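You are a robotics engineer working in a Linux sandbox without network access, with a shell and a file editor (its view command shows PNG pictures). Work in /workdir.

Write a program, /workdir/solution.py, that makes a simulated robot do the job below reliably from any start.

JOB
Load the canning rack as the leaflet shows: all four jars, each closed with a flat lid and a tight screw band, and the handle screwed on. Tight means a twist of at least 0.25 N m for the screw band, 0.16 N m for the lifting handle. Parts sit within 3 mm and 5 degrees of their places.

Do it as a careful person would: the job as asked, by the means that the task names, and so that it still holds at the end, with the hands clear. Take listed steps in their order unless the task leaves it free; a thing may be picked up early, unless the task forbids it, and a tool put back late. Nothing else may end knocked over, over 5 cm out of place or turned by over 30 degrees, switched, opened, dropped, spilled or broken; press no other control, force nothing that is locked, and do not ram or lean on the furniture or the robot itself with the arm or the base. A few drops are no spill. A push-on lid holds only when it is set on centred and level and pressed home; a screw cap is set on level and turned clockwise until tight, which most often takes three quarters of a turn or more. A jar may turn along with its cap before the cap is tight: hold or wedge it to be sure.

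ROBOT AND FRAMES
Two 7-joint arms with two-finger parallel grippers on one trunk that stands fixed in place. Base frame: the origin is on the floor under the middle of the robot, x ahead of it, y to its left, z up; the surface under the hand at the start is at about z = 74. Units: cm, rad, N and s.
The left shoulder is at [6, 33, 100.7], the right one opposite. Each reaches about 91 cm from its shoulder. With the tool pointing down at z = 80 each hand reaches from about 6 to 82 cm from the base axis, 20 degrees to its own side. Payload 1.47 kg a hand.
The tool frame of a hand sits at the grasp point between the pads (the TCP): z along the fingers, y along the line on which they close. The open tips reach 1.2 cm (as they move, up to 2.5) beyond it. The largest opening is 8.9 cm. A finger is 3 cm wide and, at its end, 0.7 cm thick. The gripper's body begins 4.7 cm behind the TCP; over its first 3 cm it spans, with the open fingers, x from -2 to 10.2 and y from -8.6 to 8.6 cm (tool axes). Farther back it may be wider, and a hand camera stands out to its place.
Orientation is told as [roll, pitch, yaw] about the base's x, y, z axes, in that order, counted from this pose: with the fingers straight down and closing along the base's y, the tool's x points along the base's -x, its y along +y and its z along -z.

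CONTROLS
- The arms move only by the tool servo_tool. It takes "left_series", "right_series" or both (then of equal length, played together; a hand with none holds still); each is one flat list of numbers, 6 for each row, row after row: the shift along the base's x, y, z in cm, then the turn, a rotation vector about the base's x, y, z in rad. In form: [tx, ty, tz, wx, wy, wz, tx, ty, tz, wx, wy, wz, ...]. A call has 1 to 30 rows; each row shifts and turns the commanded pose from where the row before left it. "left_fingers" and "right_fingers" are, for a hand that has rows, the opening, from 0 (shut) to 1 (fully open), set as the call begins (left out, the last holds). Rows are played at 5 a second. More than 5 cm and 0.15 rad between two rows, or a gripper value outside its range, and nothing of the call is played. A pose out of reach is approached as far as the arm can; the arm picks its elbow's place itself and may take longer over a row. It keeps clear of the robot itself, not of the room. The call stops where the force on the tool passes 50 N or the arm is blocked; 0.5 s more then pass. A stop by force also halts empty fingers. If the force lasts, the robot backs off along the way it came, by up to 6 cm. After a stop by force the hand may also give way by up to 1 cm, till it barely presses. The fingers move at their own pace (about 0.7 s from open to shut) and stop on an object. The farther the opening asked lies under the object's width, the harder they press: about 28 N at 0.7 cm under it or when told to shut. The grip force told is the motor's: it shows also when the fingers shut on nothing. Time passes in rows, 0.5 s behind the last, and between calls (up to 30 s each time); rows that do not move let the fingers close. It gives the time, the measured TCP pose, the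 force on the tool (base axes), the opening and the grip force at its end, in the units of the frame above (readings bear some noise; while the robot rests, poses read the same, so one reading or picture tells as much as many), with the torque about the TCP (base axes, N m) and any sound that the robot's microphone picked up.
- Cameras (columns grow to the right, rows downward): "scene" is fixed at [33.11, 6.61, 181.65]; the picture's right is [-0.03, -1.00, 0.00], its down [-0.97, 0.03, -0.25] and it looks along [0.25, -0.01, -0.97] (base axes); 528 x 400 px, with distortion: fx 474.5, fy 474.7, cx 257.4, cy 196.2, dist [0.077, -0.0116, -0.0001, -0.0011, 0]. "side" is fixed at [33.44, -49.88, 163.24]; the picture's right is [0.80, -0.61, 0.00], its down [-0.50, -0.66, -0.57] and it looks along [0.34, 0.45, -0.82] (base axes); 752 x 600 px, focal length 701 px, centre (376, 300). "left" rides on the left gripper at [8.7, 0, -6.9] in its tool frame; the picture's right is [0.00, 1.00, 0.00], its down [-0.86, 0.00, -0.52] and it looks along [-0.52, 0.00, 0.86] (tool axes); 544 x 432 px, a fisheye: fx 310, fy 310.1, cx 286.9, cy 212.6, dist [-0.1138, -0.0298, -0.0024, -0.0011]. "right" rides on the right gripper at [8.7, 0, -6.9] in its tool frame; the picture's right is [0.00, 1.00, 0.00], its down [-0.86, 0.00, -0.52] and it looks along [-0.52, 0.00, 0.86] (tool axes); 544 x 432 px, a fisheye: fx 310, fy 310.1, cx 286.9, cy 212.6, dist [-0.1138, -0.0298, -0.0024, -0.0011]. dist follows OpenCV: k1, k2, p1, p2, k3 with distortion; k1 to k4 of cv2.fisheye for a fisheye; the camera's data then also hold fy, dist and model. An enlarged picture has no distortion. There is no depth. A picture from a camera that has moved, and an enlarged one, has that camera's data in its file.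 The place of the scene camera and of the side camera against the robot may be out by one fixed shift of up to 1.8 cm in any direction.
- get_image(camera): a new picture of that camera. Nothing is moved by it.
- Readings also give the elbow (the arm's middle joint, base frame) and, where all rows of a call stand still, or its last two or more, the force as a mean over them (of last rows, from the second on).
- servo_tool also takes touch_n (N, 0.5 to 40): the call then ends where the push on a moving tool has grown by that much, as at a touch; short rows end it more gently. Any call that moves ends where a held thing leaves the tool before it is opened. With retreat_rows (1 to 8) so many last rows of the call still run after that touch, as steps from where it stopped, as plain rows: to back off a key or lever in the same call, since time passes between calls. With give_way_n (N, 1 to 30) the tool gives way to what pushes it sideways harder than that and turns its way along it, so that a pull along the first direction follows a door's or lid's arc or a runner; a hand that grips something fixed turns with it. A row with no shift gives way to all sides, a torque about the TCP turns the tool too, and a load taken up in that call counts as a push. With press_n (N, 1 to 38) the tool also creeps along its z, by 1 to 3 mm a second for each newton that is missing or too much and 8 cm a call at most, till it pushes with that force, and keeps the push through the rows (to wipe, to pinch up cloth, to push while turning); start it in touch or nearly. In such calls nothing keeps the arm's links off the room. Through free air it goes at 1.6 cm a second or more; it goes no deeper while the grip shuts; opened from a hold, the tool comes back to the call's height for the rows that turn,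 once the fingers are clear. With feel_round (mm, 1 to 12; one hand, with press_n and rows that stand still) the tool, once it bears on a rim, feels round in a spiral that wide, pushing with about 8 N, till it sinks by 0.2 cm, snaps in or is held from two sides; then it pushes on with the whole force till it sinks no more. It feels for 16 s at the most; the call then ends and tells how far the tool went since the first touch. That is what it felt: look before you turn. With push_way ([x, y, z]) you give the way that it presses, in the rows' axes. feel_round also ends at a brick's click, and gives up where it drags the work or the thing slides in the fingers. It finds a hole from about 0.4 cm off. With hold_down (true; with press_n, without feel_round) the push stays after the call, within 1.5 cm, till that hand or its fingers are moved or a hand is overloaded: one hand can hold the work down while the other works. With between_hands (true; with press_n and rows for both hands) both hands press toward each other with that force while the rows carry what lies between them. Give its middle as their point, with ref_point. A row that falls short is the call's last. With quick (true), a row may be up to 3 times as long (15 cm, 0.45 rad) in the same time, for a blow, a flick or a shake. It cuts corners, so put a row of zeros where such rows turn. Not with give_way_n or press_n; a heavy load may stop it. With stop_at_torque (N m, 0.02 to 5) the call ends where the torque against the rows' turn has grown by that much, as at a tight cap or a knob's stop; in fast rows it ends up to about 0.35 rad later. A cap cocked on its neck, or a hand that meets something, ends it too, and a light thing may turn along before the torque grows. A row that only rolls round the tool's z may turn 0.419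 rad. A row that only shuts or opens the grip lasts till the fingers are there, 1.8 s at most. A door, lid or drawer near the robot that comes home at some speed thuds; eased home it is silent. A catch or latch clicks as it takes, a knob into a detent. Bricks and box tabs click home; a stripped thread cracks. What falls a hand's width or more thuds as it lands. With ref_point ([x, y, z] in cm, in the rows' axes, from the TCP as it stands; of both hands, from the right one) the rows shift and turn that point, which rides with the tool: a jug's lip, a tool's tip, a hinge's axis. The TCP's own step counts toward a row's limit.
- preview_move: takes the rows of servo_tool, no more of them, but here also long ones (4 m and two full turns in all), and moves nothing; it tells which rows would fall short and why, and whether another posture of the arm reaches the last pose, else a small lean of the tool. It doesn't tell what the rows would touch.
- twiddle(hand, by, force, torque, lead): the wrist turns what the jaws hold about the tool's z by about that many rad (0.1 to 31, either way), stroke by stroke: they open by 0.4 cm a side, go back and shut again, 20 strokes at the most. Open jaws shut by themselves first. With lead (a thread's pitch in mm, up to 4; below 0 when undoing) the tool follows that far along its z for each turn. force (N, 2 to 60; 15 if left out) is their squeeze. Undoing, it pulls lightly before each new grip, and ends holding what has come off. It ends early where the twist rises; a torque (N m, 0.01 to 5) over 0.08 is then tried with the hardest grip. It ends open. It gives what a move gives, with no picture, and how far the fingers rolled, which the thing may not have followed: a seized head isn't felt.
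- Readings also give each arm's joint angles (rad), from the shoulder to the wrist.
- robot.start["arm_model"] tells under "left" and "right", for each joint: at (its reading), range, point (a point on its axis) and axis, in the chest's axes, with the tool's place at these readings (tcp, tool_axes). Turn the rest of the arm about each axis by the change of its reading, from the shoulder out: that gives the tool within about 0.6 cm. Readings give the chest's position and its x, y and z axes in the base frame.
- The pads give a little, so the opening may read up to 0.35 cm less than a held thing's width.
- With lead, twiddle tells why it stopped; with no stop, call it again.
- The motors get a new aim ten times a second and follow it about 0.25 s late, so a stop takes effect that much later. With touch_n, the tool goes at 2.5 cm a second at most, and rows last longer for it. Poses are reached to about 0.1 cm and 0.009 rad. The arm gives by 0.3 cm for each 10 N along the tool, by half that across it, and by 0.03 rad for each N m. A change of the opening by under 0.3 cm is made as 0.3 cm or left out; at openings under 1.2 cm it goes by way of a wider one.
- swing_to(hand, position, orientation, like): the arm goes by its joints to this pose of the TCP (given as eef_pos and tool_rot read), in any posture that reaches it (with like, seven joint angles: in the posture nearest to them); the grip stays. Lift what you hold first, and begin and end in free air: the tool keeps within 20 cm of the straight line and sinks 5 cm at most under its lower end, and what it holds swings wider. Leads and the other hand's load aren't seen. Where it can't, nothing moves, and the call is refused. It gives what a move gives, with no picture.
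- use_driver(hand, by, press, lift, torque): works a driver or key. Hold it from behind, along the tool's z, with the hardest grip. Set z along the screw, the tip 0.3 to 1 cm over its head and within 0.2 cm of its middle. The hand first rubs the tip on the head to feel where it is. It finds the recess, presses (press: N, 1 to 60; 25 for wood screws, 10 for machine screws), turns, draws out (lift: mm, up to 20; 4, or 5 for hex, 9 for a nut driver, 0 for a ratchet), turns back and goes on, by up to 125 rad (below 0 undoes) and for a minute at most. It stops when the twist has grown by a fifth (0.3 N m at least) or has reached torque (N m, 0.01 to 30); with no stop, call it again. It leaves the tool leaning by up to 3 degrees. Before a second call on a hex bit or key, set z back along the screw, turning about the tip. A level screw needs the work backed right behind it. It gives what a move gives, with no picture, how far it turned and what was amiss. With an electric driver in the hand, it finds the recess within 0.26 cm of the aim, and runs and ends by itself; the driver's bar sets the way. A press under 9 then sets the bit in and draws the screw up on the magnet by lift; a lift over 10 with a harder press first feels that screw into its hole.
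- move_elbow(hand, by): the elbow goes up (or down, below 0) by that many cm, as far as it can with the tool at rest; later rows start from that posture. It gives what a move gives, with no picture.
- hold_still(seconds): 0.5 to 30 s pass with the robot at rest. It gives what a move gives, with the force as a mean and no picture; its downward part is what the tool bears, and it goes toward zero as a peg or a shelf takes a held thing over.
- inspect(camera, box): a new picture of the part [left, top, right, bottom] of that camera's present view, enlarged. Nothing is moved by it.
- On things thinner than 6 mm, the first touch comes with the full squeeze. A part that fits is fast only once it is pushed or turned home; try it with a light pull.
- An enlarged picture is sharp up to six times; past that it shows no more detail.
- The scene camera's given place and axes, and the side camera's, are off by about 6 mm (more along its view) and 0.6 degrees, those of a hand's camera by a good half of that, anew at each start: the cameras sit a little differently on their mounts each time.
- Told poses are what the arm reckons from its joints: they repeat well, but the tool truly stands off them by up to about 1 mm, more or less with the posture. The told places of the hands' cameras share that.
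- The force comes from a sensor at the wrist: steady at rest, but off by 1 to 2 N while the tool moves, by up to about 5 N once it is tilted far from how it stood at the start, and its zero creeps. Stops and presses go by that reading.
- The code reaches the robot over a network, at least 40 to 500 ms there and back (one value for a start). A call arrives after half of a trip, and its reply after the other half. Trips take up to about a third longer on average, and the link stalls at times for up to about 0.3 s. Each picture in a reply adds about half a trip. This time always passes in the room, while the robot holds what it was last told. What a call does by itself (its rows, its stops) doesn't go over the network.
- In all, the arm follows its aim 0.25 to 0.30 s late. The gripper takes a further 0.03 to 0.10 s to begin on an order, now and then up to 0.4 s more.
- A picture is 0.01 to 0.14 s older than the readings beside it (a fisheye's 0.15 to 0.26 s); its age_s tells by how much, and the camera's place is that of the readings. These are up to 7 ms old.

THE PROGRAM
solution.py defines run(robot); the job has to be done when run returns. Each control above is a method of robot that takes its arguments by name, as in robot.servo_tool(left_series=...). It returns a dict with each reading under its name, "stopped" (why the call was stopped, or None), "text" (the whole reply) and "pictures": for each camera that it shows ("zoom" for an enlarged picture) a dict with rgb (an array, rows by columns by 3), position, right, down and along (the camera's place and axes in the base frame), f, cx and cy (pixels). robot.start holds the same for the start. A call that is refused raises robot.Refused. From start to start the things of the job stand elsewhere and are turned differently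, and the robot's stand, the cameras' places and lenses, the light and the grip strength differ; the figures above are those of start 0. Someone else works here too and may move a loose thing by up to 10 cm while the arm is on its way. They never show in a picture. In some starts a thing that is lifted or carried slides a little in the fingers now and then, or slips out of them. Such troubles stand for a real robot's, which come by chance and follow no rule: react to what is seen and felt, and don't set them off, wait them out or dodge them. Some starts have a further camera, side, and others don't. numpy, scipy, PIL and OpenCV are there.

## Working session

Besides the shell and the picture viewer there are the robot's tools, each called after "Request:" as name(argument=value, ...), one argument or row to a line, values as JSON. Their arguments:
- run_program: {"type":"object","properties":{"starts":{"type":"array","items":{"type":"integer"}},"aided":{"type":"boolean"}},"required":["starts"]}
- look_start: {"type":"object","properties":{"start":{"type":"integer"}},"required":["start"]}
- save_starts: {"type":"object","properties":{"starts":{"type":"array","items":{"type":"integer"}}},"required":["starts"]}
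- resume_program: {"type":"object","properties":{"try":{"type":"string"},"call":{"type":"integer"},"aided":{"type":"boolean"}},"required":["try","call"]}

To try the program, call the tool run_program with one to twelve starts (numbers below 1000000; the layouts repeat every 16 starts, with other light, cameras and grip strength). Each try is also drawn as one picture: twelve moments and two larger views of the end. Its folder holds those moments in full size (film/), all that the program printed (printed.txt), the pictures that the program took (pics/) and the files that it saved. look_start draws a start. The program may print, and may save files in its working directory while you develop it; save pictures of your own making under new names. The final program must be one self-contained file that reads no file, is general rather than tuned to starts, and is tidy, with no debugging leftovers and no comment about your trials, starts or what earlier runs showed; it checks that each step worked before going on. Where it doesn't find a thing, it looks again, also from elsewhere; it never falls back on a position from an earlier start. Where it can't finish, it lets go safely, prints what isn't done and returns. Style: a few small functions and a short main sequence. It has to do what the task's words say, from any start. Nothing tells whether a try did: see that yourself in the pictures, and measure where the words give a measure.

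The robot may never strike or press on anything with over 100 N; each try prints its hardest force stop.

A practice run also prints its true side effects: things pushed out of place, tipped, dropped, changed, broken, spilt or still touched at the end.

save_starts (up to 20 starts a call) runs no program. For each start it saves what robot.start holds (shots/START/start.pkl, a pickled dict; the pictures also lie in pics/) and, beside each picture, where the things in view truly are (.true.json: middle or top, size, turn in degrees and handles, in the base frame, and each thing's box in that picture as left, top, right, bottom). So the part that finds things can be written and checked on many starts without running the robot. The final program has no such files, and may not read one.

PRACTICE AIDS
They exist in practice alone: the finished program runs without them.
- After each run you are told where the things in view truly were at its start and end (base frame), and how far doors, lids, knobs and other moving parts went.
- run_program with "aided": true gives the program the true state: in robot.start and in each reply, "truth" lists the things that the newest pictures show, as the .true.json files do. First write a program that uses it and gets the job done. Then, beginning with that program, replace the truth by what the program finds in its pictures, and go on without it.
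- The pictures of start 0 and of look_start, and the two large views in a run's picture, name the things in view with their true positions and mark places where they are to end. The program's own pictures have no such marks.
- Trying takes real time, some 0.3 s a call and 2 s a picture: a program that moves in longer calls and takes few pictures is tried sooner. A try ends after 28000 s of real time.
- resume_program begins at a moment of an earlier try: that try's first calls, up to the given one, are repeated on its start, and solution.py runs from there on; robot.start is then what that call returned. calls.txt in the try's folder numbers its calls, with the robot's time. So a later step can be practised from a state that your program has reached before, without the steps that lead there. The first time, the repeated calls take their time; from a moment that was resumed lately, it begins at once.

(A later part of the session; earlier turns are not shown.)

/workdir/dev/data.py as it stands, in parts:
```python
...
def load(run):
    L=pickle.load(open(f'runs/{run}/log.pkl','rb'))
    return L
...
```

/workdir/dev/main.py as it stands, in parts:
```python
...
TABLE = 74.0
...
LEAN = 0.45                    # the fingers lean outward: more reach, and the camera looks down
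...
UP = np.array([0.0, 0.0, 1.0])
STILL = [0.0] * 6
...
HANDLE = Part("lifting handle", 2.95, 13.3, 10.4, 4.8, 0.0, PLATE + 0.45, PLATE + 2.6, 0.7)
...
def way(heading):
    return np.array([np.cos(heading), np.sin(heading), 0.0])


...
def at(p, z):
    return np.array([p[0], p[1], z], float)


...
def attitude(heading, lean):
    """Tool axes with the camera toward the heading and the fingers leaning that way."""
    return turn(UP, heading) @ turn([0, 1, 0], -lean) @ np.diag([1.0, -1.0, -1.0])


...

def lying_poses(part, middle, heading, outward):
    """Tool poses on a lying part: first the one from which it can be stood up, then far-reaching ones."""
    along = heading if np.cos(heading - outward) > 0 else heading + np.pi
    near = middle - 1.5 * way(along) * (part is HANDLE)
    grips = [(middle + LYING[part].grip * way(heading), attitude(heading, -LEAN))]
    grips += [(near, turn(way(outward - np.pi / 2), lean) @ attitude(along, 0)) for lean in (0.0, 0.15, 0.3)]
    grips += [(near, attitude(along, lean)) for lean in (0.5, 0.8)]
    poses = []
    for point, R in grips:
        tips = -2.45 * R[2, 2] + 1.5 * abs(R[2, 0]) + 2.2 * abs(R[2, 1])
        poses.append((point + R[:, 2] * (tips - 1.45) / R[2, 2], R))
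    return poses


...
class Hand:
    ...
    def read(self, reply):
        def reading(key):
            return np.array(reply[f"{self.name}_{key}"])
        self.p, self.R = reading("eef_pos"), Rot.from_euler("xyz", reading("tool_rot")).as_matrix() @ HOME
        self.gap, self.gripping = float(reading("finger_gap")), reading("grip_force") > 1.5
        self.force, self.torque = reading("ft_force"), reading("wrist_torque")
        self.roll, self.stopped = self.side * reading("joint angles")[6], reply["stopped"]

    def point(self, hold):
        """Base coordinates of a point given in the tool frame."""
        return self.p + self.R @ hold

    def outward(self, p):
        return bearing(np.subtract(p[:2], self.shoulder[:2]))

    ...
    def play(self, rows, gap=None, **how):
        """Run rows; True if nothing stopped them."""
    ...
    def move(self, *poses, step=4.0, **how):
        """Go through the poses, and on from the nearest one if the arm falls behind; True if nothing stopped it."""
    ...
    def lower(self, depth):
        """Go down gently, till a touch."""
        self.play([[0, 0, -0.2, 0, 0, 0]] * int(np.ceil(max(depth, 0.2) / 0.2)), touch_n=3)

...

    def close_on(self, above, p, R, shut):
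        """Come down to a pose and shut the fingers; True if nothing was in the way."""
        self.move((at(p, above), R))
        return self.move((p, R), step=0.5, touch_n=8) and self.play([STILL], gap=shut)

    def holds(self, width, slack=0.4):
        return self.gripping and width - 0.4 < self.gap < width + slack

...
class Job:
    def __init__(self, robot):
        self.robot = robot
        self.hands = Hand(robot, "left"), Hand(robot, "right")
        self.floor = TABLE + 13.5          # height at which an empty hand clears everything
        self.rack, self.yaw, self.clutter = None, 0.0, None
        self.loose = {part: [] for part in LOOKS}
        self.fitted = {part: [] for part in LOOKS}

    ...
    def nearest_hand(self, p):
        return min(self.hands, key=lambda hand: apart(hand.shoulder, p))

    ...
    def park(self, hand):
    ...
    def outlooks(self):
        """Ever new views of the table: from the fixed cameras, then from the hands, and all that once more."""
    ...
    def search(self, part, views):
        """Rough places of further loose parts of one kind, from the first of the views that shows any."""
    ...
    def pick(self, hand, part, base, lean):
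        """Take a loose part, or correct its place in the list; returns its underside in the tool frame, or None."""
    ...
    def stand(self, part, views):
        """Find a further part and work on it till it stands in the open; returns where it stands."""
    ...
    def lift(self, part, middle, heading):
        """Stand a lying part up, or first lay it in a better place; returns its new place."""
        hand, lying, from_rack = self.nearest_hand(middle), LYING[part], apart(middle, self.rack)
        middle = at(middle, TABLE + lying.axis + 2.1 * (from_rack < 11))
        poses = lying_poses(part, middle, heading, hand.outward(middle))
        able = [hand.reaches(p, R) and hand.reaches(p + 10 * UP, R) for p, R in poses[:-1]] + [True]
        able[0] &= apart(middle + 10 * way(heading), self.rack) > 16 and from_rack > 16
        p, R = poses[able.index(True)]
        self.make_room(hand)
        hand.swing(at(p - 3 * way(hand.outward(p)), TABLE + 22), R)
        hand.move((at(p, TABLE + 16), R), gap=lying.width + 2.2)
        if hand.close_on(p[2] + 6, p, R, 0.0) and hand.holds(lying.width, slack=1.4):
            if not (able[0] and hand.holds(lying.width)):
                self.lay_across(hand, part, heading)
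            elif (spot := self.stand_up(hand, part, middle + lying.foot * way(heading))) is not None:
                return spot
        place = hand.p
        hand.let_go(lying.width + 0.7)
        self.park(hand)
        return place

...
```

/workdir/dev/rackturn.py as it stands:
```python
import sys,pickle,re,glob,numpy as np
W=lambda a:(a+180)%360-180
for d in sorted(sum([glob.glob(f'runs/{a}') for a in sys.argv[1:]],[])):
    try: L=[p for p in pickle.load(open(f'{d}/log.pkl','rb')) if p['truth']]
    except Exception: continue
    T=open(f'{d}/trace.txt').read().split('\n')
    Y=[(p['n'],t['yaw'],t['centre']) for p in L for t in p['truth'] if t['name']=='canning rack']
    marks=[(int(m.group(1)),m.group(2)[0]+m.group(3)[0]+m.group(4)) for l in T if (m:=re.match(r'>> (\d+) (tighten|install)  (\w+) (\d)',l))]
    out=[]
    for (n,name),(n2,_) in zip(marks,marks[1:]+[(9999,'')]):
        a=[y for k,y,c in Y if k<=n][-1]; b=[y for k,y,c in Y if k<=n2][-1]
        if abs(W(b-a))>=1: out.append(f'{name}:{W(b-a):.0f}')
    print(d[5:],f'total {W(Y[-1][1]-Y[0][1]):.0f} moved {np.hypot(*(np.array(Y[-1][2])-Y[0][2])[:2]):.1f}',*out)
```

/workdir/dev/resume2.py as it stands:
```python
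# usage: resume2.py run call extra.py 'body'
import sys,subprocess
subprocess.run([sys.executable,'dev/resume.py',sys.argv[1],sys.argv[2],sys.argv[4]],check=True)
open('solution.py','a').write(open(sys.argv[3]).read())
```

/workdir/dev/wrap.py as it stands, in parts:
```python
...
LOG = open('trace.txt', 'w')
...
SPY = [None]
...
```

```bash
cd /workdir; python3 dev/summ.py 044; python3 dev/rackturn.py '044_*'; python3 dev/rel.py '044_*' | awk '{printf "%s %s g%s", $1,$2,$4; for(i=5;i<=NF;i++) if ($i ~ /\(/) printf " %s", $i; printf "\n"}' | paste - - - -
```

```text
044_start83 DONE  4:0.15 4:0.11 4:0.15 1:0.00 | .39 .30 .26 .38 .37 .34 .30 | nofind@402:H0 lift:H0
044_start84 DONE  4:0.13 4:0.14 4:0.13 1:0.00 | .41 .44 .32 .37 .37 .38 | feel:J1 nofind@369:H0 nofind@371:H0 lift:H0
044_start85 DONE  4:0.18 4:0.18 4:0.18 1:0.00 | .33 .37 .36 .37 .30 | feel:J2 nogrip@237:B0 nofind@353:H0 lift:H0 nofind@365:H0 lift:H0
044_start86 DONE  4:0.04 4:0.14 4:0.04 1:0.00 | .17 .39 .44 .45 .44 .30 | nogrip@28:J3 nofind@386:H0 lift:H0 nofind@398:H0 lift:H0
044_start88 DONE  4:0.10 4:0.18 4:0.10 1:0.00 | .28 .33 .34 .36 .30 .37 .29 | nofind@398:H0 lift:H0
044_start89 DONE  4:0.10 4:0.18 4:0.10 1:0.00 | .34 .33 .31 .28 .30 .36 .27 .31 .30 | nogrip@28:J2 feel:J1 nofind@458:H0 lift:H0 nofind@470:H0 lift:H0
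044_start91 DONE  4:0.12 4:0.24 4:0.12 1:0.00 | .40 .42 .33 .40 .27 | nofind@351:H0 lift:H0
044_start93 DONE  4:0.20 4:0.20 4:0.20 1:0.00 | .44 .43 .33 .36 .30 | feel:J2 feel:J1 feel:B0 nofind@359:H0 lift:H0
044_start95 DONE  4:0.20 4:0.29 4:0.20 1:0.00 | .20 .40 .35 .29 .24 .36 .40 .30 | feel:J1 nofind@422:H0 lift:H0
044_start96 DONE  4:0.20 4:0.11 4:0.20 1:0.00 | .41 .36 .41 .53 .28 | feel:J3 nofind@365:H0 lift:H0
044_start97 DONE  4:0.13 4:0.17 4:0.13 1:0.00 | .46 .38 .32 .30 .35 .28 | nofind@390:H0 lift:H0
044_start98 DONE  4:0.10 4:0.24 4:0.10 1:0.00 | .34 .38 .29 .31 .36 .41 .29 | feel:J1 nofind@403:H0 lift:H0
044_start83 total 0 moved 0.2 tB3:1 tB2:-1
044_start84 total -9 moved 1.0 iJ1:-1 tB3:-3 tB0:-1 tH0:-4
044_start85 total -1 moved 0.6 iJ2:1 tB3:-2
044_start86 total 0 moved 0.1 tB3:1 tB2:-1
044_start88 total -5 moved 1.4 tB2:-1 tB3:-3 iH0:-1
044_start89 total -4 moved 0.4 iJ1:-1 tB3:-3 iB1:1 tB0:-1
044_start91 total -2 moved 0.2 tB3:-1 tH0:-1
044_start93 total -2 moved 0.2 tB3:-1 tH0:-1
044_start95 total -3 moved 0.2 tB2:1 tB0:-3 tH0:-1
044_start96 total -4 moved 1.4 iJ3:-2 tB2:1 tB0:-1 tH0:-2
044_start97 total -8 moved 0.7 tB3:-2 tB1:-2 tB0:-4
044_start98 total -9 moved 0.7 iJ1:-1 tB3:-3 tB2:-2 tB0:-4 tH0:1
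044_start83 3 g25.2 459(0.39)	044_start83 2 g25.2 459(0.31) 459(0.27) 459(0.38)	044_start83 0 g25.1 458(0.38)	044_start83 1 g25.3 460(0.34)
044_start84 3 g27.9 459(0.41)	044_start84 2 g27.1 459(0.45)	044_start84 0 g28.0 459(0.32) 459(0.37)	044_start84 1 g27.5 459(0.37)
044_start85 3 g27.7 459(0.33)	044_start85 2 g27.3 458(0.38)	044_start85 0 g27.2 458(0.36)	044_start85 1 g27.8 458(0.38)
044_start86 3 g27.9 457(0.18) 458(0.40)	044_start86 2 g27.5 460(0.44)	044_start86 0 g27.7 459(0.46)	044_start86 1 g27.5 460(0.44)
044_start88 2 g20.7 457(0.28) 458(0.34)	044_start88 3 g20.5 458(0.34)	044_start88 1 g20.5 457(0.36)	044_start88 0 g21.0 458(0.30) 459(0.37)
044_start89 2 g20.6 458(0.34)	044_start89 3 g21.1 459(0.33)	044_start89 1 g20.7 458(0.32) 458(0.28) 459(0.31) 460(0.36)	044_start89 0 g21.2 458(0.27) 459(0.32)
044_start91 3 g27.4 460(0.40)	044_start91 2 g27.6 459(0.43)	044_start91 0 g27.2 458(0.34)	044_start91 1 g27.8 460(0.40)
044_start93 3 g27.5 457(0.45)	044_start93 2 g28.1 459(0.43)	044_start93 0 g27.6 447(0.34)	044_start93 1 g27.8 458(0.37)
044_start95 3 g27.9 456(0.20) 458(0.41)	044_start95 2 g27.9 459(0.35)	044_start95 0 g27.9 460(0.30) 459(0.24) 460(0.36)	044_start95 1 g28.0 459(0.41)
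044_start96 2 g27.6 458(0.42)	044_start96 3 g28.1 458(0.36)	044_start96 1 g27.6 459(0.41)	044_start96 0 g28.0 459(0.53)
044_start97 2 g27.9 460(0.46)	044_start97 3 g28.0 458(0.38)	044_start97 1 g27.6 459(0.33)	044_start97 0 g27.9 458(0.31) 459(0.35)
044_start98 3 g27.9 459(0.35)	044_start98 2 g27.8 460(0.38)	044_start98 0 g27.7 458(0.30) 460(0.32) 460(0.36)	044_start98 1 g27.8 459(0.42)
```

```bash
cd /workdir; cp dev/main.py dev/main_044.py; python3 dev/rel.py '044_start93'; grep -n -B6 -A14 "feel_round" runs/044_start93/trace.txt | tail -26 | cut -c1-190; echo; awk '/install  HANDLE/{c=1} c' runs/038_start2/trace.txt | grep -v "^      \. .*\(swing\|\[\] \)" | cut -c1-200 | sed -n 1,110p
```

```text
044_start93 3 g 27.5 131 262 397 452 457(0.45)
044_start93 2 g 28.1 156 312 452 459(0.43)
044_start93 0 g 27.6 89 176 265 352 439 447(0.34)
044_start93 1 g 27.8 156 307 452 458(0.37)
128-      . 76 swing l [] [ 41.99  47.99 106.04] [ 0.    0.45 -2.84] F [-0.2 -0.5 -0.5] T [ 0.08 -0.05  0.04] 7.41 0.1 
129-      . 77 servo r ['right_fingers'] [ 52.42 -24.13  87.48] [ 0.    0.45 -2.68] F [-0.2  0.1  0. ] T [-0.03 -0.02 -0.02] 6.04 0.1 
130-      pic 22 78 right
131-  = 78 find   LID [ 56.71 -22.02  76.  ] -> [ 57.25 -21.73  76.  ] err [-0.05 -0.03 -0.  ]
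--
403-      pic 52 239 right
404-  = 239 find_rack   0.200 -> True err [-0.05 -0.12] 0.6
405-  = 239 find   LID [80.38 -8.95 81.3 ] -> [80.52 -8.95 81.3 ] err [-0.08 -0.05  0.  ]
406-  = 239 held_place  BAND [ 75.01 -10.59  83.09] -> [ 75.03 -10.64  83.22] err [-0.07 -0.04  0.12]
407-      . 240 servo r [] [80.26 -8.98 85.83] [-0.    0.55 -2.83] F [-0.2  0.1  0.4] T [-0.05  0.01 -0.03] 5.24 27.5 
408-      . 241 servo r ['touch_n'] [80.33 -8.95 84.25] [-0.    0.55 -2.83] F [-0.1 -0.1  0.4] T [ 0.    0.03 -0.02] 5.24 27.4 stopped in row 11 (right hand): the force on the tool change
409:      . 242 servo r ['press_n', 'feel_round'] [80.07 -8.87 83.82] [ 0.01  0.56 -2.82] F [-0.6 -3.2  7.2] T [0.04 0.02 0.  ] 5.24 27.6 
410-  = 242 seat  right BAND 0 [-1.23  0.06  2.49] 0.550 -> True 
411-      . 243 servo r ['right_fingers'] [79.86 -8.58 86.16] [ 0.    0.55 -2.82] F [-0.5 -0.2  0.4] T [ 0.01 -0.03 -0.01] 6.6 0.0 
412-      . 244 servo r ['right_fingers'] [ 76.72 -10.1   87.45] [ 0.    0.55 -2.82] F [-0.1  0.1  0.3] T [-0.03  0.02 -0.03] 6.88 0.0 
413-      pic 53 245 right
414-  = 245 find_rack   -> True err [-0.08 -0.08] 0.3
415-  = 245 find   BAND [80.37 -9.04 81.  ] -> [80.37 -8.9  81.  ] err [-0.03 -0.1  -0.  ]
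416-  = 245 place  right BAND 0 [-1.23  0.06  2.49] 0.550 -> True 
417-  = 245 install  BAND 0 -> None 
418->> 245 tighten  BAND 0
419-      . 246 servo r ['right_fingers'] [ 78.22 -13.47  87.48] [-0.01  0.45 -2.03] F [-0.8 -0.6 -0.2] T [ 0.07 -0.1  -0.05] 6.88 0.1 
420-      pic 54 247 right
421-  = 247 find_rack   -> True err [-0.07 -0.01] 0.3
422-  = 247 find   BAND [80.37 -8.98 81.  ] -> [80.41 -8.83 81.  ] err [ 0.01 -0.03  0.  ]
423-      . 248 servo r [] [80.48 -8.8  85.51] [ 0.01  0.45 -2.03] F [-0.2 -0.4  0.2] T [ 0.05 -0.01 -0.02] 6.88 0.2 

>> 116 install  HANDLE 0
>> 116 stand  HANDLE 
      pic 36 119 scene
  = 119 search  HANDLE  -> [[ 45.35 -20.55  75.6 ]] 
      . 120 servo r ['right_fingers'] [ 40.7  -22.12  97.01] [-0.    0.45 -2.84] F [0.5 0.  0.7] T [0.   0.11 0.01] 8.88 0.1 
      pic 37 121 right
  = 121 find   HANDLE [ 45.35 -20.55  74.  ] -> None 
>> 121 lift  HANDLE [ 45.96 -19.9   75.6 ] 3.522
      . 123 servo r ['right_fingers'] [ 43.71 -20.76  90.  ] [-0.01 -0.45  0.38] F [0.8 0.4 0.9] T [-0.05  0.18  0.  ] 3.16 0.1 
      . 125 servo r ['touch_n'] [ 43.57 -20.75  77.15] [ 0.   -0.45  0.38] F [0.6 0.  0.5] T [0.02 0.12 0.02] 3.16 0.0 
      . 126 servo r ['right_fingers'] [ 43.59 -20.67  77.16] [ 0.   -0.45  0.38] F [0.9 0.1 0.7] T [-0.01  0.12 -0.01] 0.97 22.7 
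  = 126 free_spot  [ 43.59 -20.67  77.16] right left -> [40.  8. 74.] 
>> DROP lifting handle [45.12 -3.41 90.94] 26.2
      . 129 servo r ['right_fingers'] [44.47 -2.24 91.12] [-0.13  0.57 -2.53] F [0.9 0.  1.2] T [-0.06  0.19  0.05] 8.88 0.1 
      pic 38 130 right
>> LIES [([50.4, 7.5, 75.6], 91)]
  = 130 stand_up  right HANDLE [ 51.44 -17.71  75.8 ] -> None 
      . 131 servo r ['right_fingers'] [44.4  -2.23 94.21] [-0.13  0.57 -2.53] F [0.5 0.6 1.1] T [-0.12  0.14  0.01] 8.88 0.1 
  = 133 lift  HANDLE [ 45.96 -19.9   75.6 ] 3.522 -> [44.47 -2.24 91.12] 
      . 134 servo r ['right_fingers'] [40.66 -5.15 96.94] [ 0.01  0.45 -2.46] F [0.6 0.1 0.9] T [-0.02  0.13  0.01] 8.88 0.1 
      pic 39 135 right
  = 135 find   HANDLE [44.47 -2.24 74.  ] -> None 
>> 135 lift  HANDLE [52.44  4.58 75.6 ] 7.442
      . 138 servo l ['left_fingers'] [53.36  6.68 89.98] [ 0.   -0.46 -1.99] F [-0.1 -0.6  0.3] T [ 0.09 -0.03 -0.02] 3.21 0.0 
      . 140 servo l ['touch_n'] [53.44  6.68 78.92] [-0.   -0.45 -1.98] F [-0.3 -0.8  0.6] T [ 0.15 -0.06 -0.01] 3.21 0.0 stopped in row 11 (left hand): the force on the tool changed
      . 141 servo l ['left_fingers'] [53.34  6.66 81.91] [ 0.   -0.45 -1.98] F [-0.4 -1.   0.5] T [ 0.16 -0.07 -0.01] 3.21 0.1 
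  = 143 lift  HANDLE [52.44  4.58 75.6 ] 7.442 -> [53.44  6.68 78.92] 
      . 144 servo l ['left_fingers'] [49.26  8.89 97.08] [-0.    0.45  2.64] F [-0.7  0.2 -0.1] T [-0.01 -0.09  0.01] 8.88 0.2 
      pic 40 145 left
  = 145 find   HANDLE [53.44  6.68 74.  ] -> None 
      pic 41 147 side
      . 148 servo r ['right_fingers'] [ 58.1  -20.14 110.02] [0.   0.55 3.14] F [1.1 0.1 0.6] T [ 0.    0.21 -0.01] 8.88 0.0 
      pic 42 149 right
  = 149 search  HANDLE  -> [[53.47 15.46 75.6 ]] 
      . 151 servo l ['left_fingers'] [48.98 17.08 97.04] [-0.01  0.45  2.79] F [-0.5  0.1 -0.3] T [-0.02 -0.08  0.01] 8.88 0.2 
      pic 43 152 left
  = 152 find   HANDLE [53.47 15.46 74.  ] -> None 
      . 153 servo l ['left_fingers'] [ 58.2   20.05 109.94] [-0.01  0.55  3.14] F [-0.8  0.3 -0.4] T [-0.02 -0.11 -0.01] 8.88 0.0 
      pic 44 154 left
  = 154 search  HANDLE  -> [[51.97  5.   75.6 ] [41.62 -0.92 74.  ]] 
      . 155 servo l ['left_fingers'] [47.85  7.46 97.  ] [0.   0.46 2.59] F [-0.5  0.  -0.1] T [ 0.01 -0.05  0.02] 8.88 0.1 
      pic 45 156 left
  = 156 find   HANDLE [51.97  5.   74.  ] -> None 
>> 156 lift  HANDLE [52.07  4.7  75.6 ] 7.342
      . 158 servo l ['left_fingers'] [53.18  6.79 89.9 ] [-0.   -0.45 -2.08] F [-0.1 -0.8  0.6] T [ 0.14 -0.03 -0.04] 3.16 0.3 
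      . 160 servo l ['touch_n'] [53.34  6.71 78.93] [-0.   -0.45 -2.08] F [-0.3 -0.8  1.2] T [ 0.16 -0.08 -0.01] 3.16 0.1 stopped in row 11 (left hand): the force on the tool changed
      . 161 servo l ['left_fingers'] [53.31  6.83 81.92] [ 0.   -0.45 -2.08] F [-0.5 -1.1  0.8] T [ 0.19 -0.1  -0.03] 3.16 0.1 
  = 163 lift  HANDLE [52.07  4.7  75.6 ] 7.342 -> [53.34  6.71 78.93] 
      . 164 servo l ['left_fingers'] [49.11  9.1  96.97] [-0.    0.45  2.64] F [-0.7 -0.1  0.1] T [ 0.04 -0.07  0.04] 8.88 0.0 
      pic 46 165 left
  = 165 find   HANDLE [53.34  6.71 74.  ] -> None 
      . 166 servo l ['left_fingers'] [ 52.28  43.9  109.98] [-0.    0.55  3.14] F [-0.7  0.5 -0.4] T [-0.04 -0.1  -0.02] 8.88 0.0 
      pic 47 167 left
  = 167 search  HANDLE  -> [[49.72  7.27 75.6 ] [55.21 18.75 74.  ]] 
      . 168 servo l ['left_fingers'] [45.54  9.71 96.99] [0.   0.45 2.61] F [-0.6 -0.1  0. ] T [ 0.02 -0.06  0.02] 8.88 0.1 
      pic 48 169 left
  = 169 find   HANDLE [49.72  7.27 74.  ] -> None 
      . 170 servo l ['left_fingers'] [50.64 20.13 96.96] [0.01 0.45 2.85] F [-0.5  0.  -0.1] T [ 0.02 -0.06  0.01] 8.88 0.1 
      pic 49 171 left
  = 171 find   HANDLE [55.21 18.75 74.  ] -> None 
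>> 171 lift  HANDLE [49.67  7.09 75.6 ] 6.802
      . 173 servo l ['left_fingers'] [48.36  6.36 89.96] [ 0.   -0.   -2.62] F [0.  0.  0.2] T [-0.01  0.02 -0.01] 3.21 0.0 
      . 175 servo l ['touch_n'] [48.48  6.28 78.5 ] [ 0.01  0.   -2.62] F [-0.2  1.1  1.7] T [ 0.03 -0.03  0.01] 3.21 0.2 stopped in row 13 (left hand): the force on the tool changed
      . 176 servo l ['left_fingers'] [48.45  6.33 81.44] [-0.   -0.   -2.62] F [0.2 0.2 0.2] T [-0.04  0.04 -0.01] 3.21 0.1 
  = 178 lift  HANDLE [49.67  7.09 75.6 ] 6.802 -> [48.48  6.28 78.5 ] 
      . 179 servo l ['left_fingers'] [44.42  8.8  96.94] [-0.01  0.45  2.57] F [-0.7 -0.2  0. ] T [ 0.03 -0.09  0.05] 8.88 0.1 
      pic 50 180 left
  = 180 find   HANDLE [48.48  6.28 74.  ] -> None 
>> 180 lift  HANDLE [49.7   7.29 75.6 ] 6.742
      . 182 servo l ['left_fingers'] [48.37  6.58 89.96] [ 0.    0.   -2.69] F [0.  0.2 0.2] T [-0.04 -0.01 -0.01] 3.16 0.0 
      . 184 servo l ['touch_n'] [48.41  6.58 78.32] [ 0.    0.   -2.69] F [-1.   0.6  1.9] T [ 0.    0.01 -0.02] 3.21 0.0 stopped in row 13 (left hand): the force on the tool changed
      . 185 servo l ['left_fingers'] [48.33  6.67 81.29] [ 0.    0.   -2.69] F [-0.1 -0.4 -0.1] T [ 0.06 -0.01 -0.02] 3.16 0.1 
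  = 187 lift  HANDLE [49.7   7.29 75.6 ] 6.742 -> [48.41  6.58 78.32] 
      . 188 servo l ['left_fingers'] [44.37  9.01 96.99] [-0.    0.45  2.58] F [-0.9  0.   0. ] T [ 0.01 -0.11  0.03] 8.83 0.0 
      pic 51 189 left
  = 189 find   HANDLE [48.41  6.58 74.  ] -> None 
      . 191 servo r ['right_fingers'] [ 52.08 -44.06 110.01] [ 0.    0.55 -3.14] F [ 0.7 -0.1  0.2] T [0.04 0.11 0.01] 8.88 0.0 
      pic 52 192 right
  = 192 search  HANDLE  -> [[51.48 14.62 75.6 ]] 
      . 194 servo l ['left_fingers'] [46.98 16.66 97.02] [-0.    0.45  2.76] F [-0.7 -0.1 -0.1] T [ 0.02 -0.08  0.03] 8.83 0.1 
      pic 53 195 left
  = 195 find   HANDLE [51.48 14.62 74.  ] -> None 
>> 195 lift  HANDLE [49.87  6.97 75.6 ] 6.802
      . 197 servo l ['left_fingers'] [48.49  6.14 89.98] [-0.    0.01 -2.63] F [-0.2  0.1  0.5] T [-0.02 -0.02 -0.01] 3.23 0.0 
      . 199 servo l ['touch_n'] [48.67  6.16 78.56] [ 0.01  0.   -2.62] F [-0.7  0.5  2. ] T [ 0.03  0.02 -0.01] 3.23 0.1 stopped in row 12 (left hand): the force on the tool changed
      . 200 servo l ['left_fingers'] [48.59  6.3  81.49] [ 0.    0.   -2.62] F [-0.3  0.   0.2] T [ 0.   -0.03  0.  ] 3.23 0.0 
  = 202 lift  HANDLE [49.87  6.97 75.6 ] 6.802 -> [48.67  6.16 78.56] 
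      . 203 servo l ['left_fingers'] [44.53  8.62 96.98] [0.   0.45 2.58] F [-0.7  0.1  0.2] T [ 0.   -0.07  0.03] 8.88 0.0 
      pic 54 204 left
  = 204 find   HANDLE [48.67  6.16 74.  ] -> None 
>> 204 lift  HANDLE [54.   20.62 75.6 ] 4.382
      . 206 servo l ['left_fingers'] [53.27 18.35 90.01] [ 0.   -0.45  1.24] F [0.2 0.4 0.4] T [-0.07  0.04  0.  ] 3.21 0.1 
      . 208 servo l ['touch_n'] [53.22 18.4  79.28] [ 0.   -0.45  1.24] F [-0.3  0.7  1.4] T [-0.05  0.06  0.  ] 3.21 0.2 stopped in row 11 (left hand): the force on the tool changed
      . 209 servo l ['left_fingers'] [53.17 18.39 82.3 ] [-0.   -0.45  1.24] F [ 0.2  0.5 -0.1] T [-0.05  0.03  0.  ] 3.21 0.1 
  = 211 lift  HANDLE [54.   20.62 75.6 ] 4.382 -> [53.22 18.4  79.28] 
      . 212 servo l ['left_fingers'] [48.6  19.88 97.04] [0.   0.45 2.84] F [-0.7 -0.1 -0.2] T [ 0.02 -0.09  0.03] 8.83 0.0 
      pic 55 213 left
  = 213 find   HANDLE [53.22 18.4  74.  ] -> None 
>> 213 lift  HANDLE [49.84  6.9  75.6 ] 6.802
      . 215 servo l ['left_fingers'] [48.53  6.16 89.96] [ 0.01  0.   -2.62] F [-0.3 -0.1  0.3] T [ 0.01 -0.04 -0.01] 3.23 0.1 
      . 217 servo l ['touch_n'] [48.58  6.05 78.58] [ 0.    0.   -2.62] F [-0.5  1.1  1.5] T [ 0.02 -0.03  0.01] 3.21 0.0 stopped in row 11 (left hand): the force on the tool changed
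      . 218 servo l ['left_fingers'] [48.54  6.16 81.51] [ 0.    0.   -2.62] F [-0.1  0.3 -0.3] T [-0.02  0.   -0.01] 3.23 0.0 
  = 220 lift  HANDLE [49.84  6.9  75.6 ] 6.802 -> [48.58  6.05 78.58] 
      . 221 servo l ['left_fingers'] [44.6   8.66 96.97] [-0.    0.45  2.58] F [-0.5 -0.3  0. ] T [ 0.05 -0.05  0.04] 8.88 0.0 
      pic 56 222 left
  = 222 find   HANDLE [48.58  6.05 74.  ] -> None 
>> 222 lift  HANDLE [51.22  9.16 75.6 ] 7.702
      . 224 servo l ['left_fingers'] [51.55 11.59 89.98] [-0.   -0.45 -1.72] F [-0.3 -1.   0.7] T [ 0.18 -0.04  0.01] 3.23 0.2 
      . 226 servo l ['touch_n'] [51.64 11.55 79.14] [ 0.   -0.45 -1.73] F [-0.7 -0.9  1.1] T [ 0.2  -0.09  0.02] 3.23 0.2 stopped in row 11 (left hand): the force on the tool changed
      . 227 servo l ['left_fingers'] [51.59 11.6  82.16] [ 0.   -0.45 -1.73] F [-0.3 -0.9  0.6] T [ 0.15 -0.05  0.  ] 3.23 0.1 
```

```bash
cd /workdir; cat dev/drops.py; cat dev/inject.py; python3 dev/drops.py 2>&1 | tail -30
```

```text
def body(job):
    job.survey()
    rng = np.random.default_rng(int(job.rack[0] * 1000))
    jars = np.mean(job.loose[JAR], axis=0)
    cups = sorted(range(4), key=lambda cup: -apart(job.place_of(JAR, cup), jars))
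    for cup in cups:
        goal = job.place_of(JAR, cup)
        if not job.loose[JAR]: break
        base = min(job.loose[JAR], key=lambda p: apart(p, goal))
        hand = job.nearest_hand(base); lean = hand.lean_for(JAR, base, goal) or 0.8
        hold = job.pick(hand, JAR, base, lean)
        if hold is None: continue
        start = hand.point(hold); d = (goal - start) * [1, 1, 0]; n = np.linalg.norm(d); d /= n
        ts = [t for t in np.arange(3, n, 0.2) if apart(start + t * d, job.rack) < 14.5]
        t = rng.choice(ts); q = start + (t - 1.0) * d
        R = attitude(hand.outward(q), lean)
        hand.move((hand.p + 8.5 * UP, hand.R), (at(q, TABLE + 8.5) - R @ hold, R), step=3.0)
        hand.play([[0, 0, -0.4, 0, 0, 0]] * 12, touch_n=3)
        if not hand.holds(JAR.width): continue
        hand.play([np.r_[2.0 * d, 0, 0, 0]] * 1 + [np.r_[1.0 * d + 1.5 * UP, 0, 0, 0]] * 2 + [[0, 0, 2, 0, 0, 0]] * 2, gap=8.9)
        job.look_down(hand, q, 8.9, rise=8)
        T = [x for x in SPY[0].truth if x['name'] == 'canning jar']
        j = min(T, key=lambda x: apart(x['centre'], q)); c = np.array(j['centre'])
        print('DROP', round(apart(q + d, job.rack), 1), 'rests', round(apart(c, job.rack), 1), j, file=LOG)
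        hand = job.nearest_hand(c)
        job.look_down(hand, c + [0.7, -0.5, 0], 8.9, rise=3)
        job.look_down(hand, c + [-5, 0, 0], 8.9, rise=3)
        job.look_down(hand, c + [0, 6, 0], 8.9, rise=3)
    for h in job.hands: job.park(h)
    job.robot.get_image(camera='scene')
def run(robot): session(robot, body)

import random
def body(job):
    rnd = random.Random(int(abs(job.hands[0].p[0]) * 100) + 7); armed = [None]; play = Hand.play; count = {JAR: 0, HANDLE: 0}
    def cut(hand, rows, gap=None, **how):
        kind = armed[0]
        if kind and hand.gripping and len(rows) > 6 and not how and gap is None:
            path = hand.p + np.cumsum(np.array(rows)[:, :3], 0)
            ks = [k for k in range(2, len(rows) - 2) if kind is HANDLE or 3 < apart(path[k - 1], job.rack) < 13]
            if ks:
                k = rnd.choice(ks); armed[0] = None; count[kind] += 1
                play(hand, rows[:k]); print('>> DROP', kind.name, hand.p, round(apart(hand.p, job.rack), 1), file=LOG)
                play(hand, [np.array(rows[k]) * f for f in (0.1, 0.2, 0.3)], gap=8.9)
                hand.stopped = 'dropped'; job.robot.get_image(camera=hand.name)
                print('>> LIES', [(t['centre'], t['tilt']) for t in SPY[0].truth if t['name'] == kind.name and (t['tilt'] or t['centre'][2] not in (77.3, 78.2))], file=LOG)
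                return False
        return play(hand, rows, gap, **how)
    Hand.play = cut
    job.survey()
    jars = np.mean(job.loose[JAR], axis=0)
    cups = sorted(range(4), key=lambda cup: -apart(job.place_of(JAR, cup), jars))
    chosen = rnd.sample(cups, 2)
    for cup in cups:
        armed[0] = JAR if cup in chosen else None
        job.install(JAR, cup)
    armed[0] = HANDLE
    job.floor = TABLE + 19
    job.install(HANDLE, 0)
def run(robot): session(robot, body)
```

```bash
cd /workdir; cat > dev/realdrops.py <<'EOF'
import sys,pickle,re,glob,numpy as np
for d in sorted(sum([glob.glob(f'runs/{a}') for a in sys.argv[1:]],[])):
    try: T=open(f'{d}/trace.txt').read().split('\n')
    except Exception: continue
    ev=[(i,l) for i,l in enumerate(T) if '!!' in l and 'left the tool' in l]
    if not ev: continue
    L=[p for p in pickle.load(open(f'{d}/log.pkl','rb')) if p['truth']]
    for i,l in ev:
        n=int(l.split()[1]); what=[x for x in T[:i] if x.startswith('>>') and 'install' in x][-1].split()[3]
        nm={'JAR':'canning jar','HANDLE':'lifting handle','LID':'flat lid','BAND':'screw band'}[what]
        pos=np.array(re.search(r'\] \[(.*?)\]',T[i-1]).group(1).split(),float)
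        nxt=[x.split()[2] for x in T[i:i+4] if x.startswith('  =')][:1]
        after=[t for p in L if p['n']>n for t in p['truth'] if t['name']==nm and np.hypot(*(np.array(t['centre'][:2])-pos[:2]))<(9 if what=='JAR' else 40)][:1]
        rk=[t for p in L if p['n']<n for t in p['truth'] if t['name']=='canning rack'][-1]['centre']
        print(d[5:],what,nxt,pos,'rack dist %.0f'%np.hypot(*(pos[:2]-rk[:2])),'->',[(t['centre'],t['tilt'],round(float(np.hypot(*(np.array(t['centre'][:2])-rk[:2]))))) for t in after])
EOF
python3 dev/realdrops.py '02[5-9]_*' '030_*' '033_*' '039_*' '044_*'
```

```text
027_start3 JAR ['seat'] [75.2  16.34 83.32] rack dist 13 -> [([78.8, 23.2, 77.3], 0, 21)]
028_start12 JAR ['seat'] [62.68 18.71 83.18] rack dist 24 -> [([60.1, 19.1, 77.3], 0, 25)]
028_start23 JAR ['seat'] [68.49 18.8  83.31] rack dist 15 -> [([65.1, 23.9, 77.3], 0, 20)]
030_start37 HANDLE [] [ 65.74 -42.66  79.98] rack dist 36 -> [([71.9, -44.8, 75.6], 91, 38)]
033_start64 LID ['set_down'] [59.18 29.57 86.21] rack dist 24 -> [([52.0, 17.0, 76.2], 0, 20)]Traceback (most recent call last):
  File "/workdir/dev/realdrops.py", line 11, in <module>
    pos=np.array(re.search(r'\] \[(.*?)\]',T[i-1]).group(1).split(),float)
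                 ^^^^^^^^^^^^^^^^^^^^^^^^^^^^^^^^^^^^^^^
AttributeError: 'NoneType' object has no attribute 'group'
```

```bash
cd /workdir; sed -i "s/pos=np.array(re.search(r'\\\\\] \\\\\[(.\*?)\\\\\]',T\[i-1\])/pos=np.array(re.search(r'\\\\] \\\\[(.*?)\\\\]',[x for x in T[:i] if x.startswith('      .')][-1])/" dev/realdrops.py; grep -n "pos=" dev/realdrops.py; python3 dev/realdrops.py '033_*' '039_*' '044_*'
```

```text
11:        pos=np.array(re.search(r'\] \[(.*?)\]',[x for x in T[:i] if x.startswith('      .')][-1]).group(1).split(),float)
033_start64 LID ['set_down'] [59.18 29.57 86.21] rack dist 24 -> [([52.0, 17.0, 76.2], 0, 20)]
033_start65 HANDLE ['stand_up'] [ 60.17 -39.66  87.69] rack dist 38 -> [([59.6, -43.6, 75.6], 92, 42)]
033_start69 JAR ['seat'] [74.77  3.51 83.29] rack dist 11 -> [([74.7, 4.8, 77.0], 86, 12)]
033_start71 HANDLE ['stand_up'] [ 50.44 -21.81  90.19] rack dist 33 -> [([51.9, -20.7, 75.7], 92, 31)]
033_start73 HANDLE [] [ 62.03 -24.05  78.21] rack dist 22 -> [([69.5, -16.8, 75.6], 91, 13)]
039_start69 HANDLE ['seat'] [ 63.86 -42.09  95.32] rack dist 36 -> [([56.2, -41.2, 75.6], 91, 38)]
039_start69 HANDLE ['stand_up'] [ 54.69 -41.19  86.95] rack dist 38 -> [([57.2, -39.8, 75.6], 92, 36)]
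039_start69 HANDLE ['stand_up'] [ 55.59 -39.75  89.11] rack dist 37 -> [([59.2, -42.2, 75.6], 91, 38)]
039_start81 JAR ['seat'] [74.43 15.51 83.25] rack dist 20 -> [([72.3, 22.6, 77.3], 0, 27)]
039_start88 JAR ['seat'] [79.98  9.32 83.18] rack dist 19 -> [([84.0, 13.1, 77.3], 0, 24)]
```

```bash
cd /workdir; python3 - <<'EOF'
s=open('dev/main.py').read()
def rep(a,b):
    global s
    assert s.count(a)==1,a
    s=s.replace(a,b)
rep('''def lying_poses(part, middle, heading, outward):
    """Tool poses on a lying part: first the one from which it can be stood up, then far-reaching ones."""
''','''def lying_poses(part, middle, heading, outward, shift):
    """Tool poses on a lying part: the one from which it can be stood up, then far-reaching ones, shifted along it."""
''')
rep("near = middle - 1.5 * way(along) * (part is HANDLE)","near = middle + shift * way(along) * (part is HANDLE)")
rep('''    def close_on(self, above, p, R, shut):
        """Come down to a pose and shut the fingers; True if nothing was in the way."""
        self.move((at(p, above), R))
        return self.move((p, R), step=0.5, touch_n=8) and self.play([STILL], gap=shut)
''','''    def close_on(self, above, p, R, shut, short=0.0):
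        """Come down to a pose, or to a touch at most that far short of it, and shut the fingers; True if it did."""
        self.move((at(p, above), R))
        down = self.move((p, R), step=0.5, touch_n=8) or self.p[2] < p[2] + short and self.play([[0, 0, 0.1, 0, 0, 0]])
        return down and self.play([STILL], gap=shut)
''')
rep('''        self.rack, self.yaw, self.clutter = None, 0.0, None
''','''        self.rack, self.yaw, self.clutter = None, 0.0, None
        self.misses = 0                    # failed grips in a row on a lying part
''')
rep("lying_poses(part, middle, heading, hand.outward(middle))","lying_poses(part, middle, heading, hand.outward(middle), (-1.5, 2.5, -2.5, 0.5)[self.misses % 4])")
rep("> 16 and from_rack > 16\n","> 16 and from_rack > 16 and not self.misses\n")
rep('''        if hand.close_on(p[2] + 6, p, R, 0.0) and hand.holds(lying.width, slack=1.4):
            if not (able[0] and hand.holds(lying.width)):
''','''        held = hand.close_on(p[2] + 6, p, R, 0.0, short=1.1) and hand.holds(lying.width, slack=1.4)
        self.misses = 0 if held else self.misses + 1
        if held:
            if not (able[0] and hand.holds(lying.width) and hand.p[2] < p[2] + 0.4):
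''')
open('dev/main.py','w').write(s)
EOF
awk 'length>120' dev/main.py
cat > dev/x5.py <<'EOF'

def onstand(job, k):
    """dev: take the standing handle, lay it on the stand, then recover"""
    rnd = np.random.default_rng(k)
    view = next(job.outlooks())
    st = [t for t in SPY[0].truth if t['name'] == 'lid stand']
    st = st[0] if st else STAND
    h = [t for t in SPY[0].truth if t['name'] == 'lifting handle'][0]
    return st, h

def put_on_stand(job, stand, syaw, along, off, angle):
    views = job.outlooks()
    base = job.loose[HANDLE][0] if job.loose[HANDLE] else job.stand(HANDLE, views)
    job.loose[HANDLE] = [base]
    target = at(stand, TABLE) + along * way(syaw) + off * way(syaw + np.pi / 2)
    hand = job.nearest_hand(base)
    for _ in range(4):
        hold = job.pick(hand, HANDLE, job.loose[HANDLE][0], LEAN)
        if hold is not None: break
    job.loose[HANDLE] = []
    d = way(syaw + angle)
    if d @ way(hand.outward(target)) < 0: d = -d
    foot = target + 6 * d
    R = attitude(hand.outward(foot), LEAN)
    hand.move((hand.p + 5 * UP, hand.R), (at(foot, TABLE + 5) - R @ hold, R), step=3.0)
    hand.lower(5.5)
    f = hand.point(hold)
    hand.play([np.r_[0, 0, 0, np.cross(UP, -d) * 0.1]] * 6 + [STILL], ref_point=(f - hand.p).tolist())
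    hand.play([STILL] * 4 + [[0, 0, 3, 0, 0, 0]] * 3, gap=8.9)
    job.park(hand); job.robot.get_image(camera='scene')
    T = SPY[0].truth
    h = [t for t in T if t['name'] == 'lifting handle'][0]; c = np.array(h['centre']) - at(stand, 0)
    n0 = SPY[0].n; print('>> PUT', h, file=LOG)
    try:
        job.loose[HANDLE] = [job.stand(HANDLE, job.outlooks())]; res = 'ok'
    except Trouble as e: res = str(e)
    print(f"along {c @ way(syaw):.1f} off {c @ way(syaw + np.pi / 2):.1f} z {h['centre'][2]} yaw {(h['yaw'] - np.degrees(syaw)) % 180:.0f} tilt {h['tilt']} -> {res} calls {n0}..{SPY[0].n}")
    return res == 'ok'
EOF
grep -n ">> .* install  HANDLE" runs/044_start{88,97,86}/trace.txt
python3 dev/resume2.py 044_start97 385 dev/x5.py '    job.floor = TABLE + 19; job.fitted[JAR] = [0, 1, 2, 3]
    for along, off, angle in (0, 0, 1.57), (4, 1, 1.2), (10, -2, 1.9), (6, 0, 0.8), (11, 2, 1.57), (3, -3, 2.3), (8, 0, 0.4), (13, 0, 1.3):
        if not put_on_stand(job, [50.4, -8.4], np.radians(-95), along, off, angle): break'
```

```text
runs/044_start88/trace.txt:625:>> 393 install  HANDLE 0
runs/044_start97/trace.txt:614:>> 385 install  HANDLE 0
runs/044_start86/trace.txt:609:>> 381 install  HANDLE 0
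```

Request:
resume_program(
  try="044_start97",
  call=385,
  aided=true,
)

```text
start 97: the program ran to its end; ended at 1160 s after 237 calls; force stops 0; side effects: none; picture: runs/045_start97/film.png
truly, at the start (base frame, cm): canning rack middle [71.7, -4.6, 75.4], turned 100.0 degrees; canning jar middle [60.3, 12.9, 77.3], turned -52.0 degrees; flat lid middle [51.5, 3.6, 76.2], turned -95.0 degrees; canning jar middle [72.8, 34.1, 77.3], turned -32.0 degrees; flat lid middle [50.8, -4.4, 76.2], turned -95.0 degrees; canning jar middle [60.9, 25.0, 77.3], turned 80.0 degrees; flat lid middle [50.0, -12.3, 76.2], turned -95.0 degrees; canning jar middle [81.0, 12.5, 77.3], turned 159.0 degrees; flat lid middle [49.3, -20.3, 76.2], turned -95.0 degrees; screw band middle [61.6, -25.6, 74.7], turned 8.0 degrees; screw band middle [60.9, -36.5, 74.7], turned -91.0 degrees; screw band middle [76.2, -25.4, 74.7], turned 98.0 degrees; screw band middle [78.9, -38.1, 74.7], turned -98.0 degrees; lifting handle middle [63.9, -41.7, 75.7], turned 55.0 degrees; lid stand middle [50.4, -8.4, 75.0], turned -95.0 degrees
truly, at the end (base frame, cm): canning rack middle [71.7, -4.0, 75.4], turned 92.0 degrees; canning jar middle [67.3, -8.9, 78.2], turned -120.0 degrees; flat lid middle [66.8, 0.5, 81.5], turned -167.0 degrees; canning jar middle [76.2, 0.9, 78.2], turned -119.0 degrees; flat lid middle [67.3, -8.8, 81.5], turned -150.0 degrees; canning jar middle [66.7, 0.4, 78.2], turned -3.0 degrees; flat lid middle [76.7, -8.6, 81.5], turned -142.0 degrees; canning jar middle [76.7, -8.5, 78.2], turned 108.0 degrees; flat lid middle [76.2, 1.0, 81.5], turned -131.0 degrees; screw band middle [67.3, -8.9, 81.2], turned -124.0 degrees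; screw band middle [66.7, 0.4, 81.2], turned 142.0 degrees; screw band middle [76.7, -8.5, 81.2], turned -24.0 degrees; screw band middle [76.2, 0.9, 81.2], turned 127.0 degrees; lifting handle middle [61.4, -21.7, 75.6], turned -172.0 degrees
along 2.1 off -1.5 z 75.6 yaw 14 tilt 91 -> ok calls 29..57
along -1.5 off 1.4 z 75.6 yaw 172 tilt 91 -> a lifting handle could not be stood up calls 69..235
DONE 235
```

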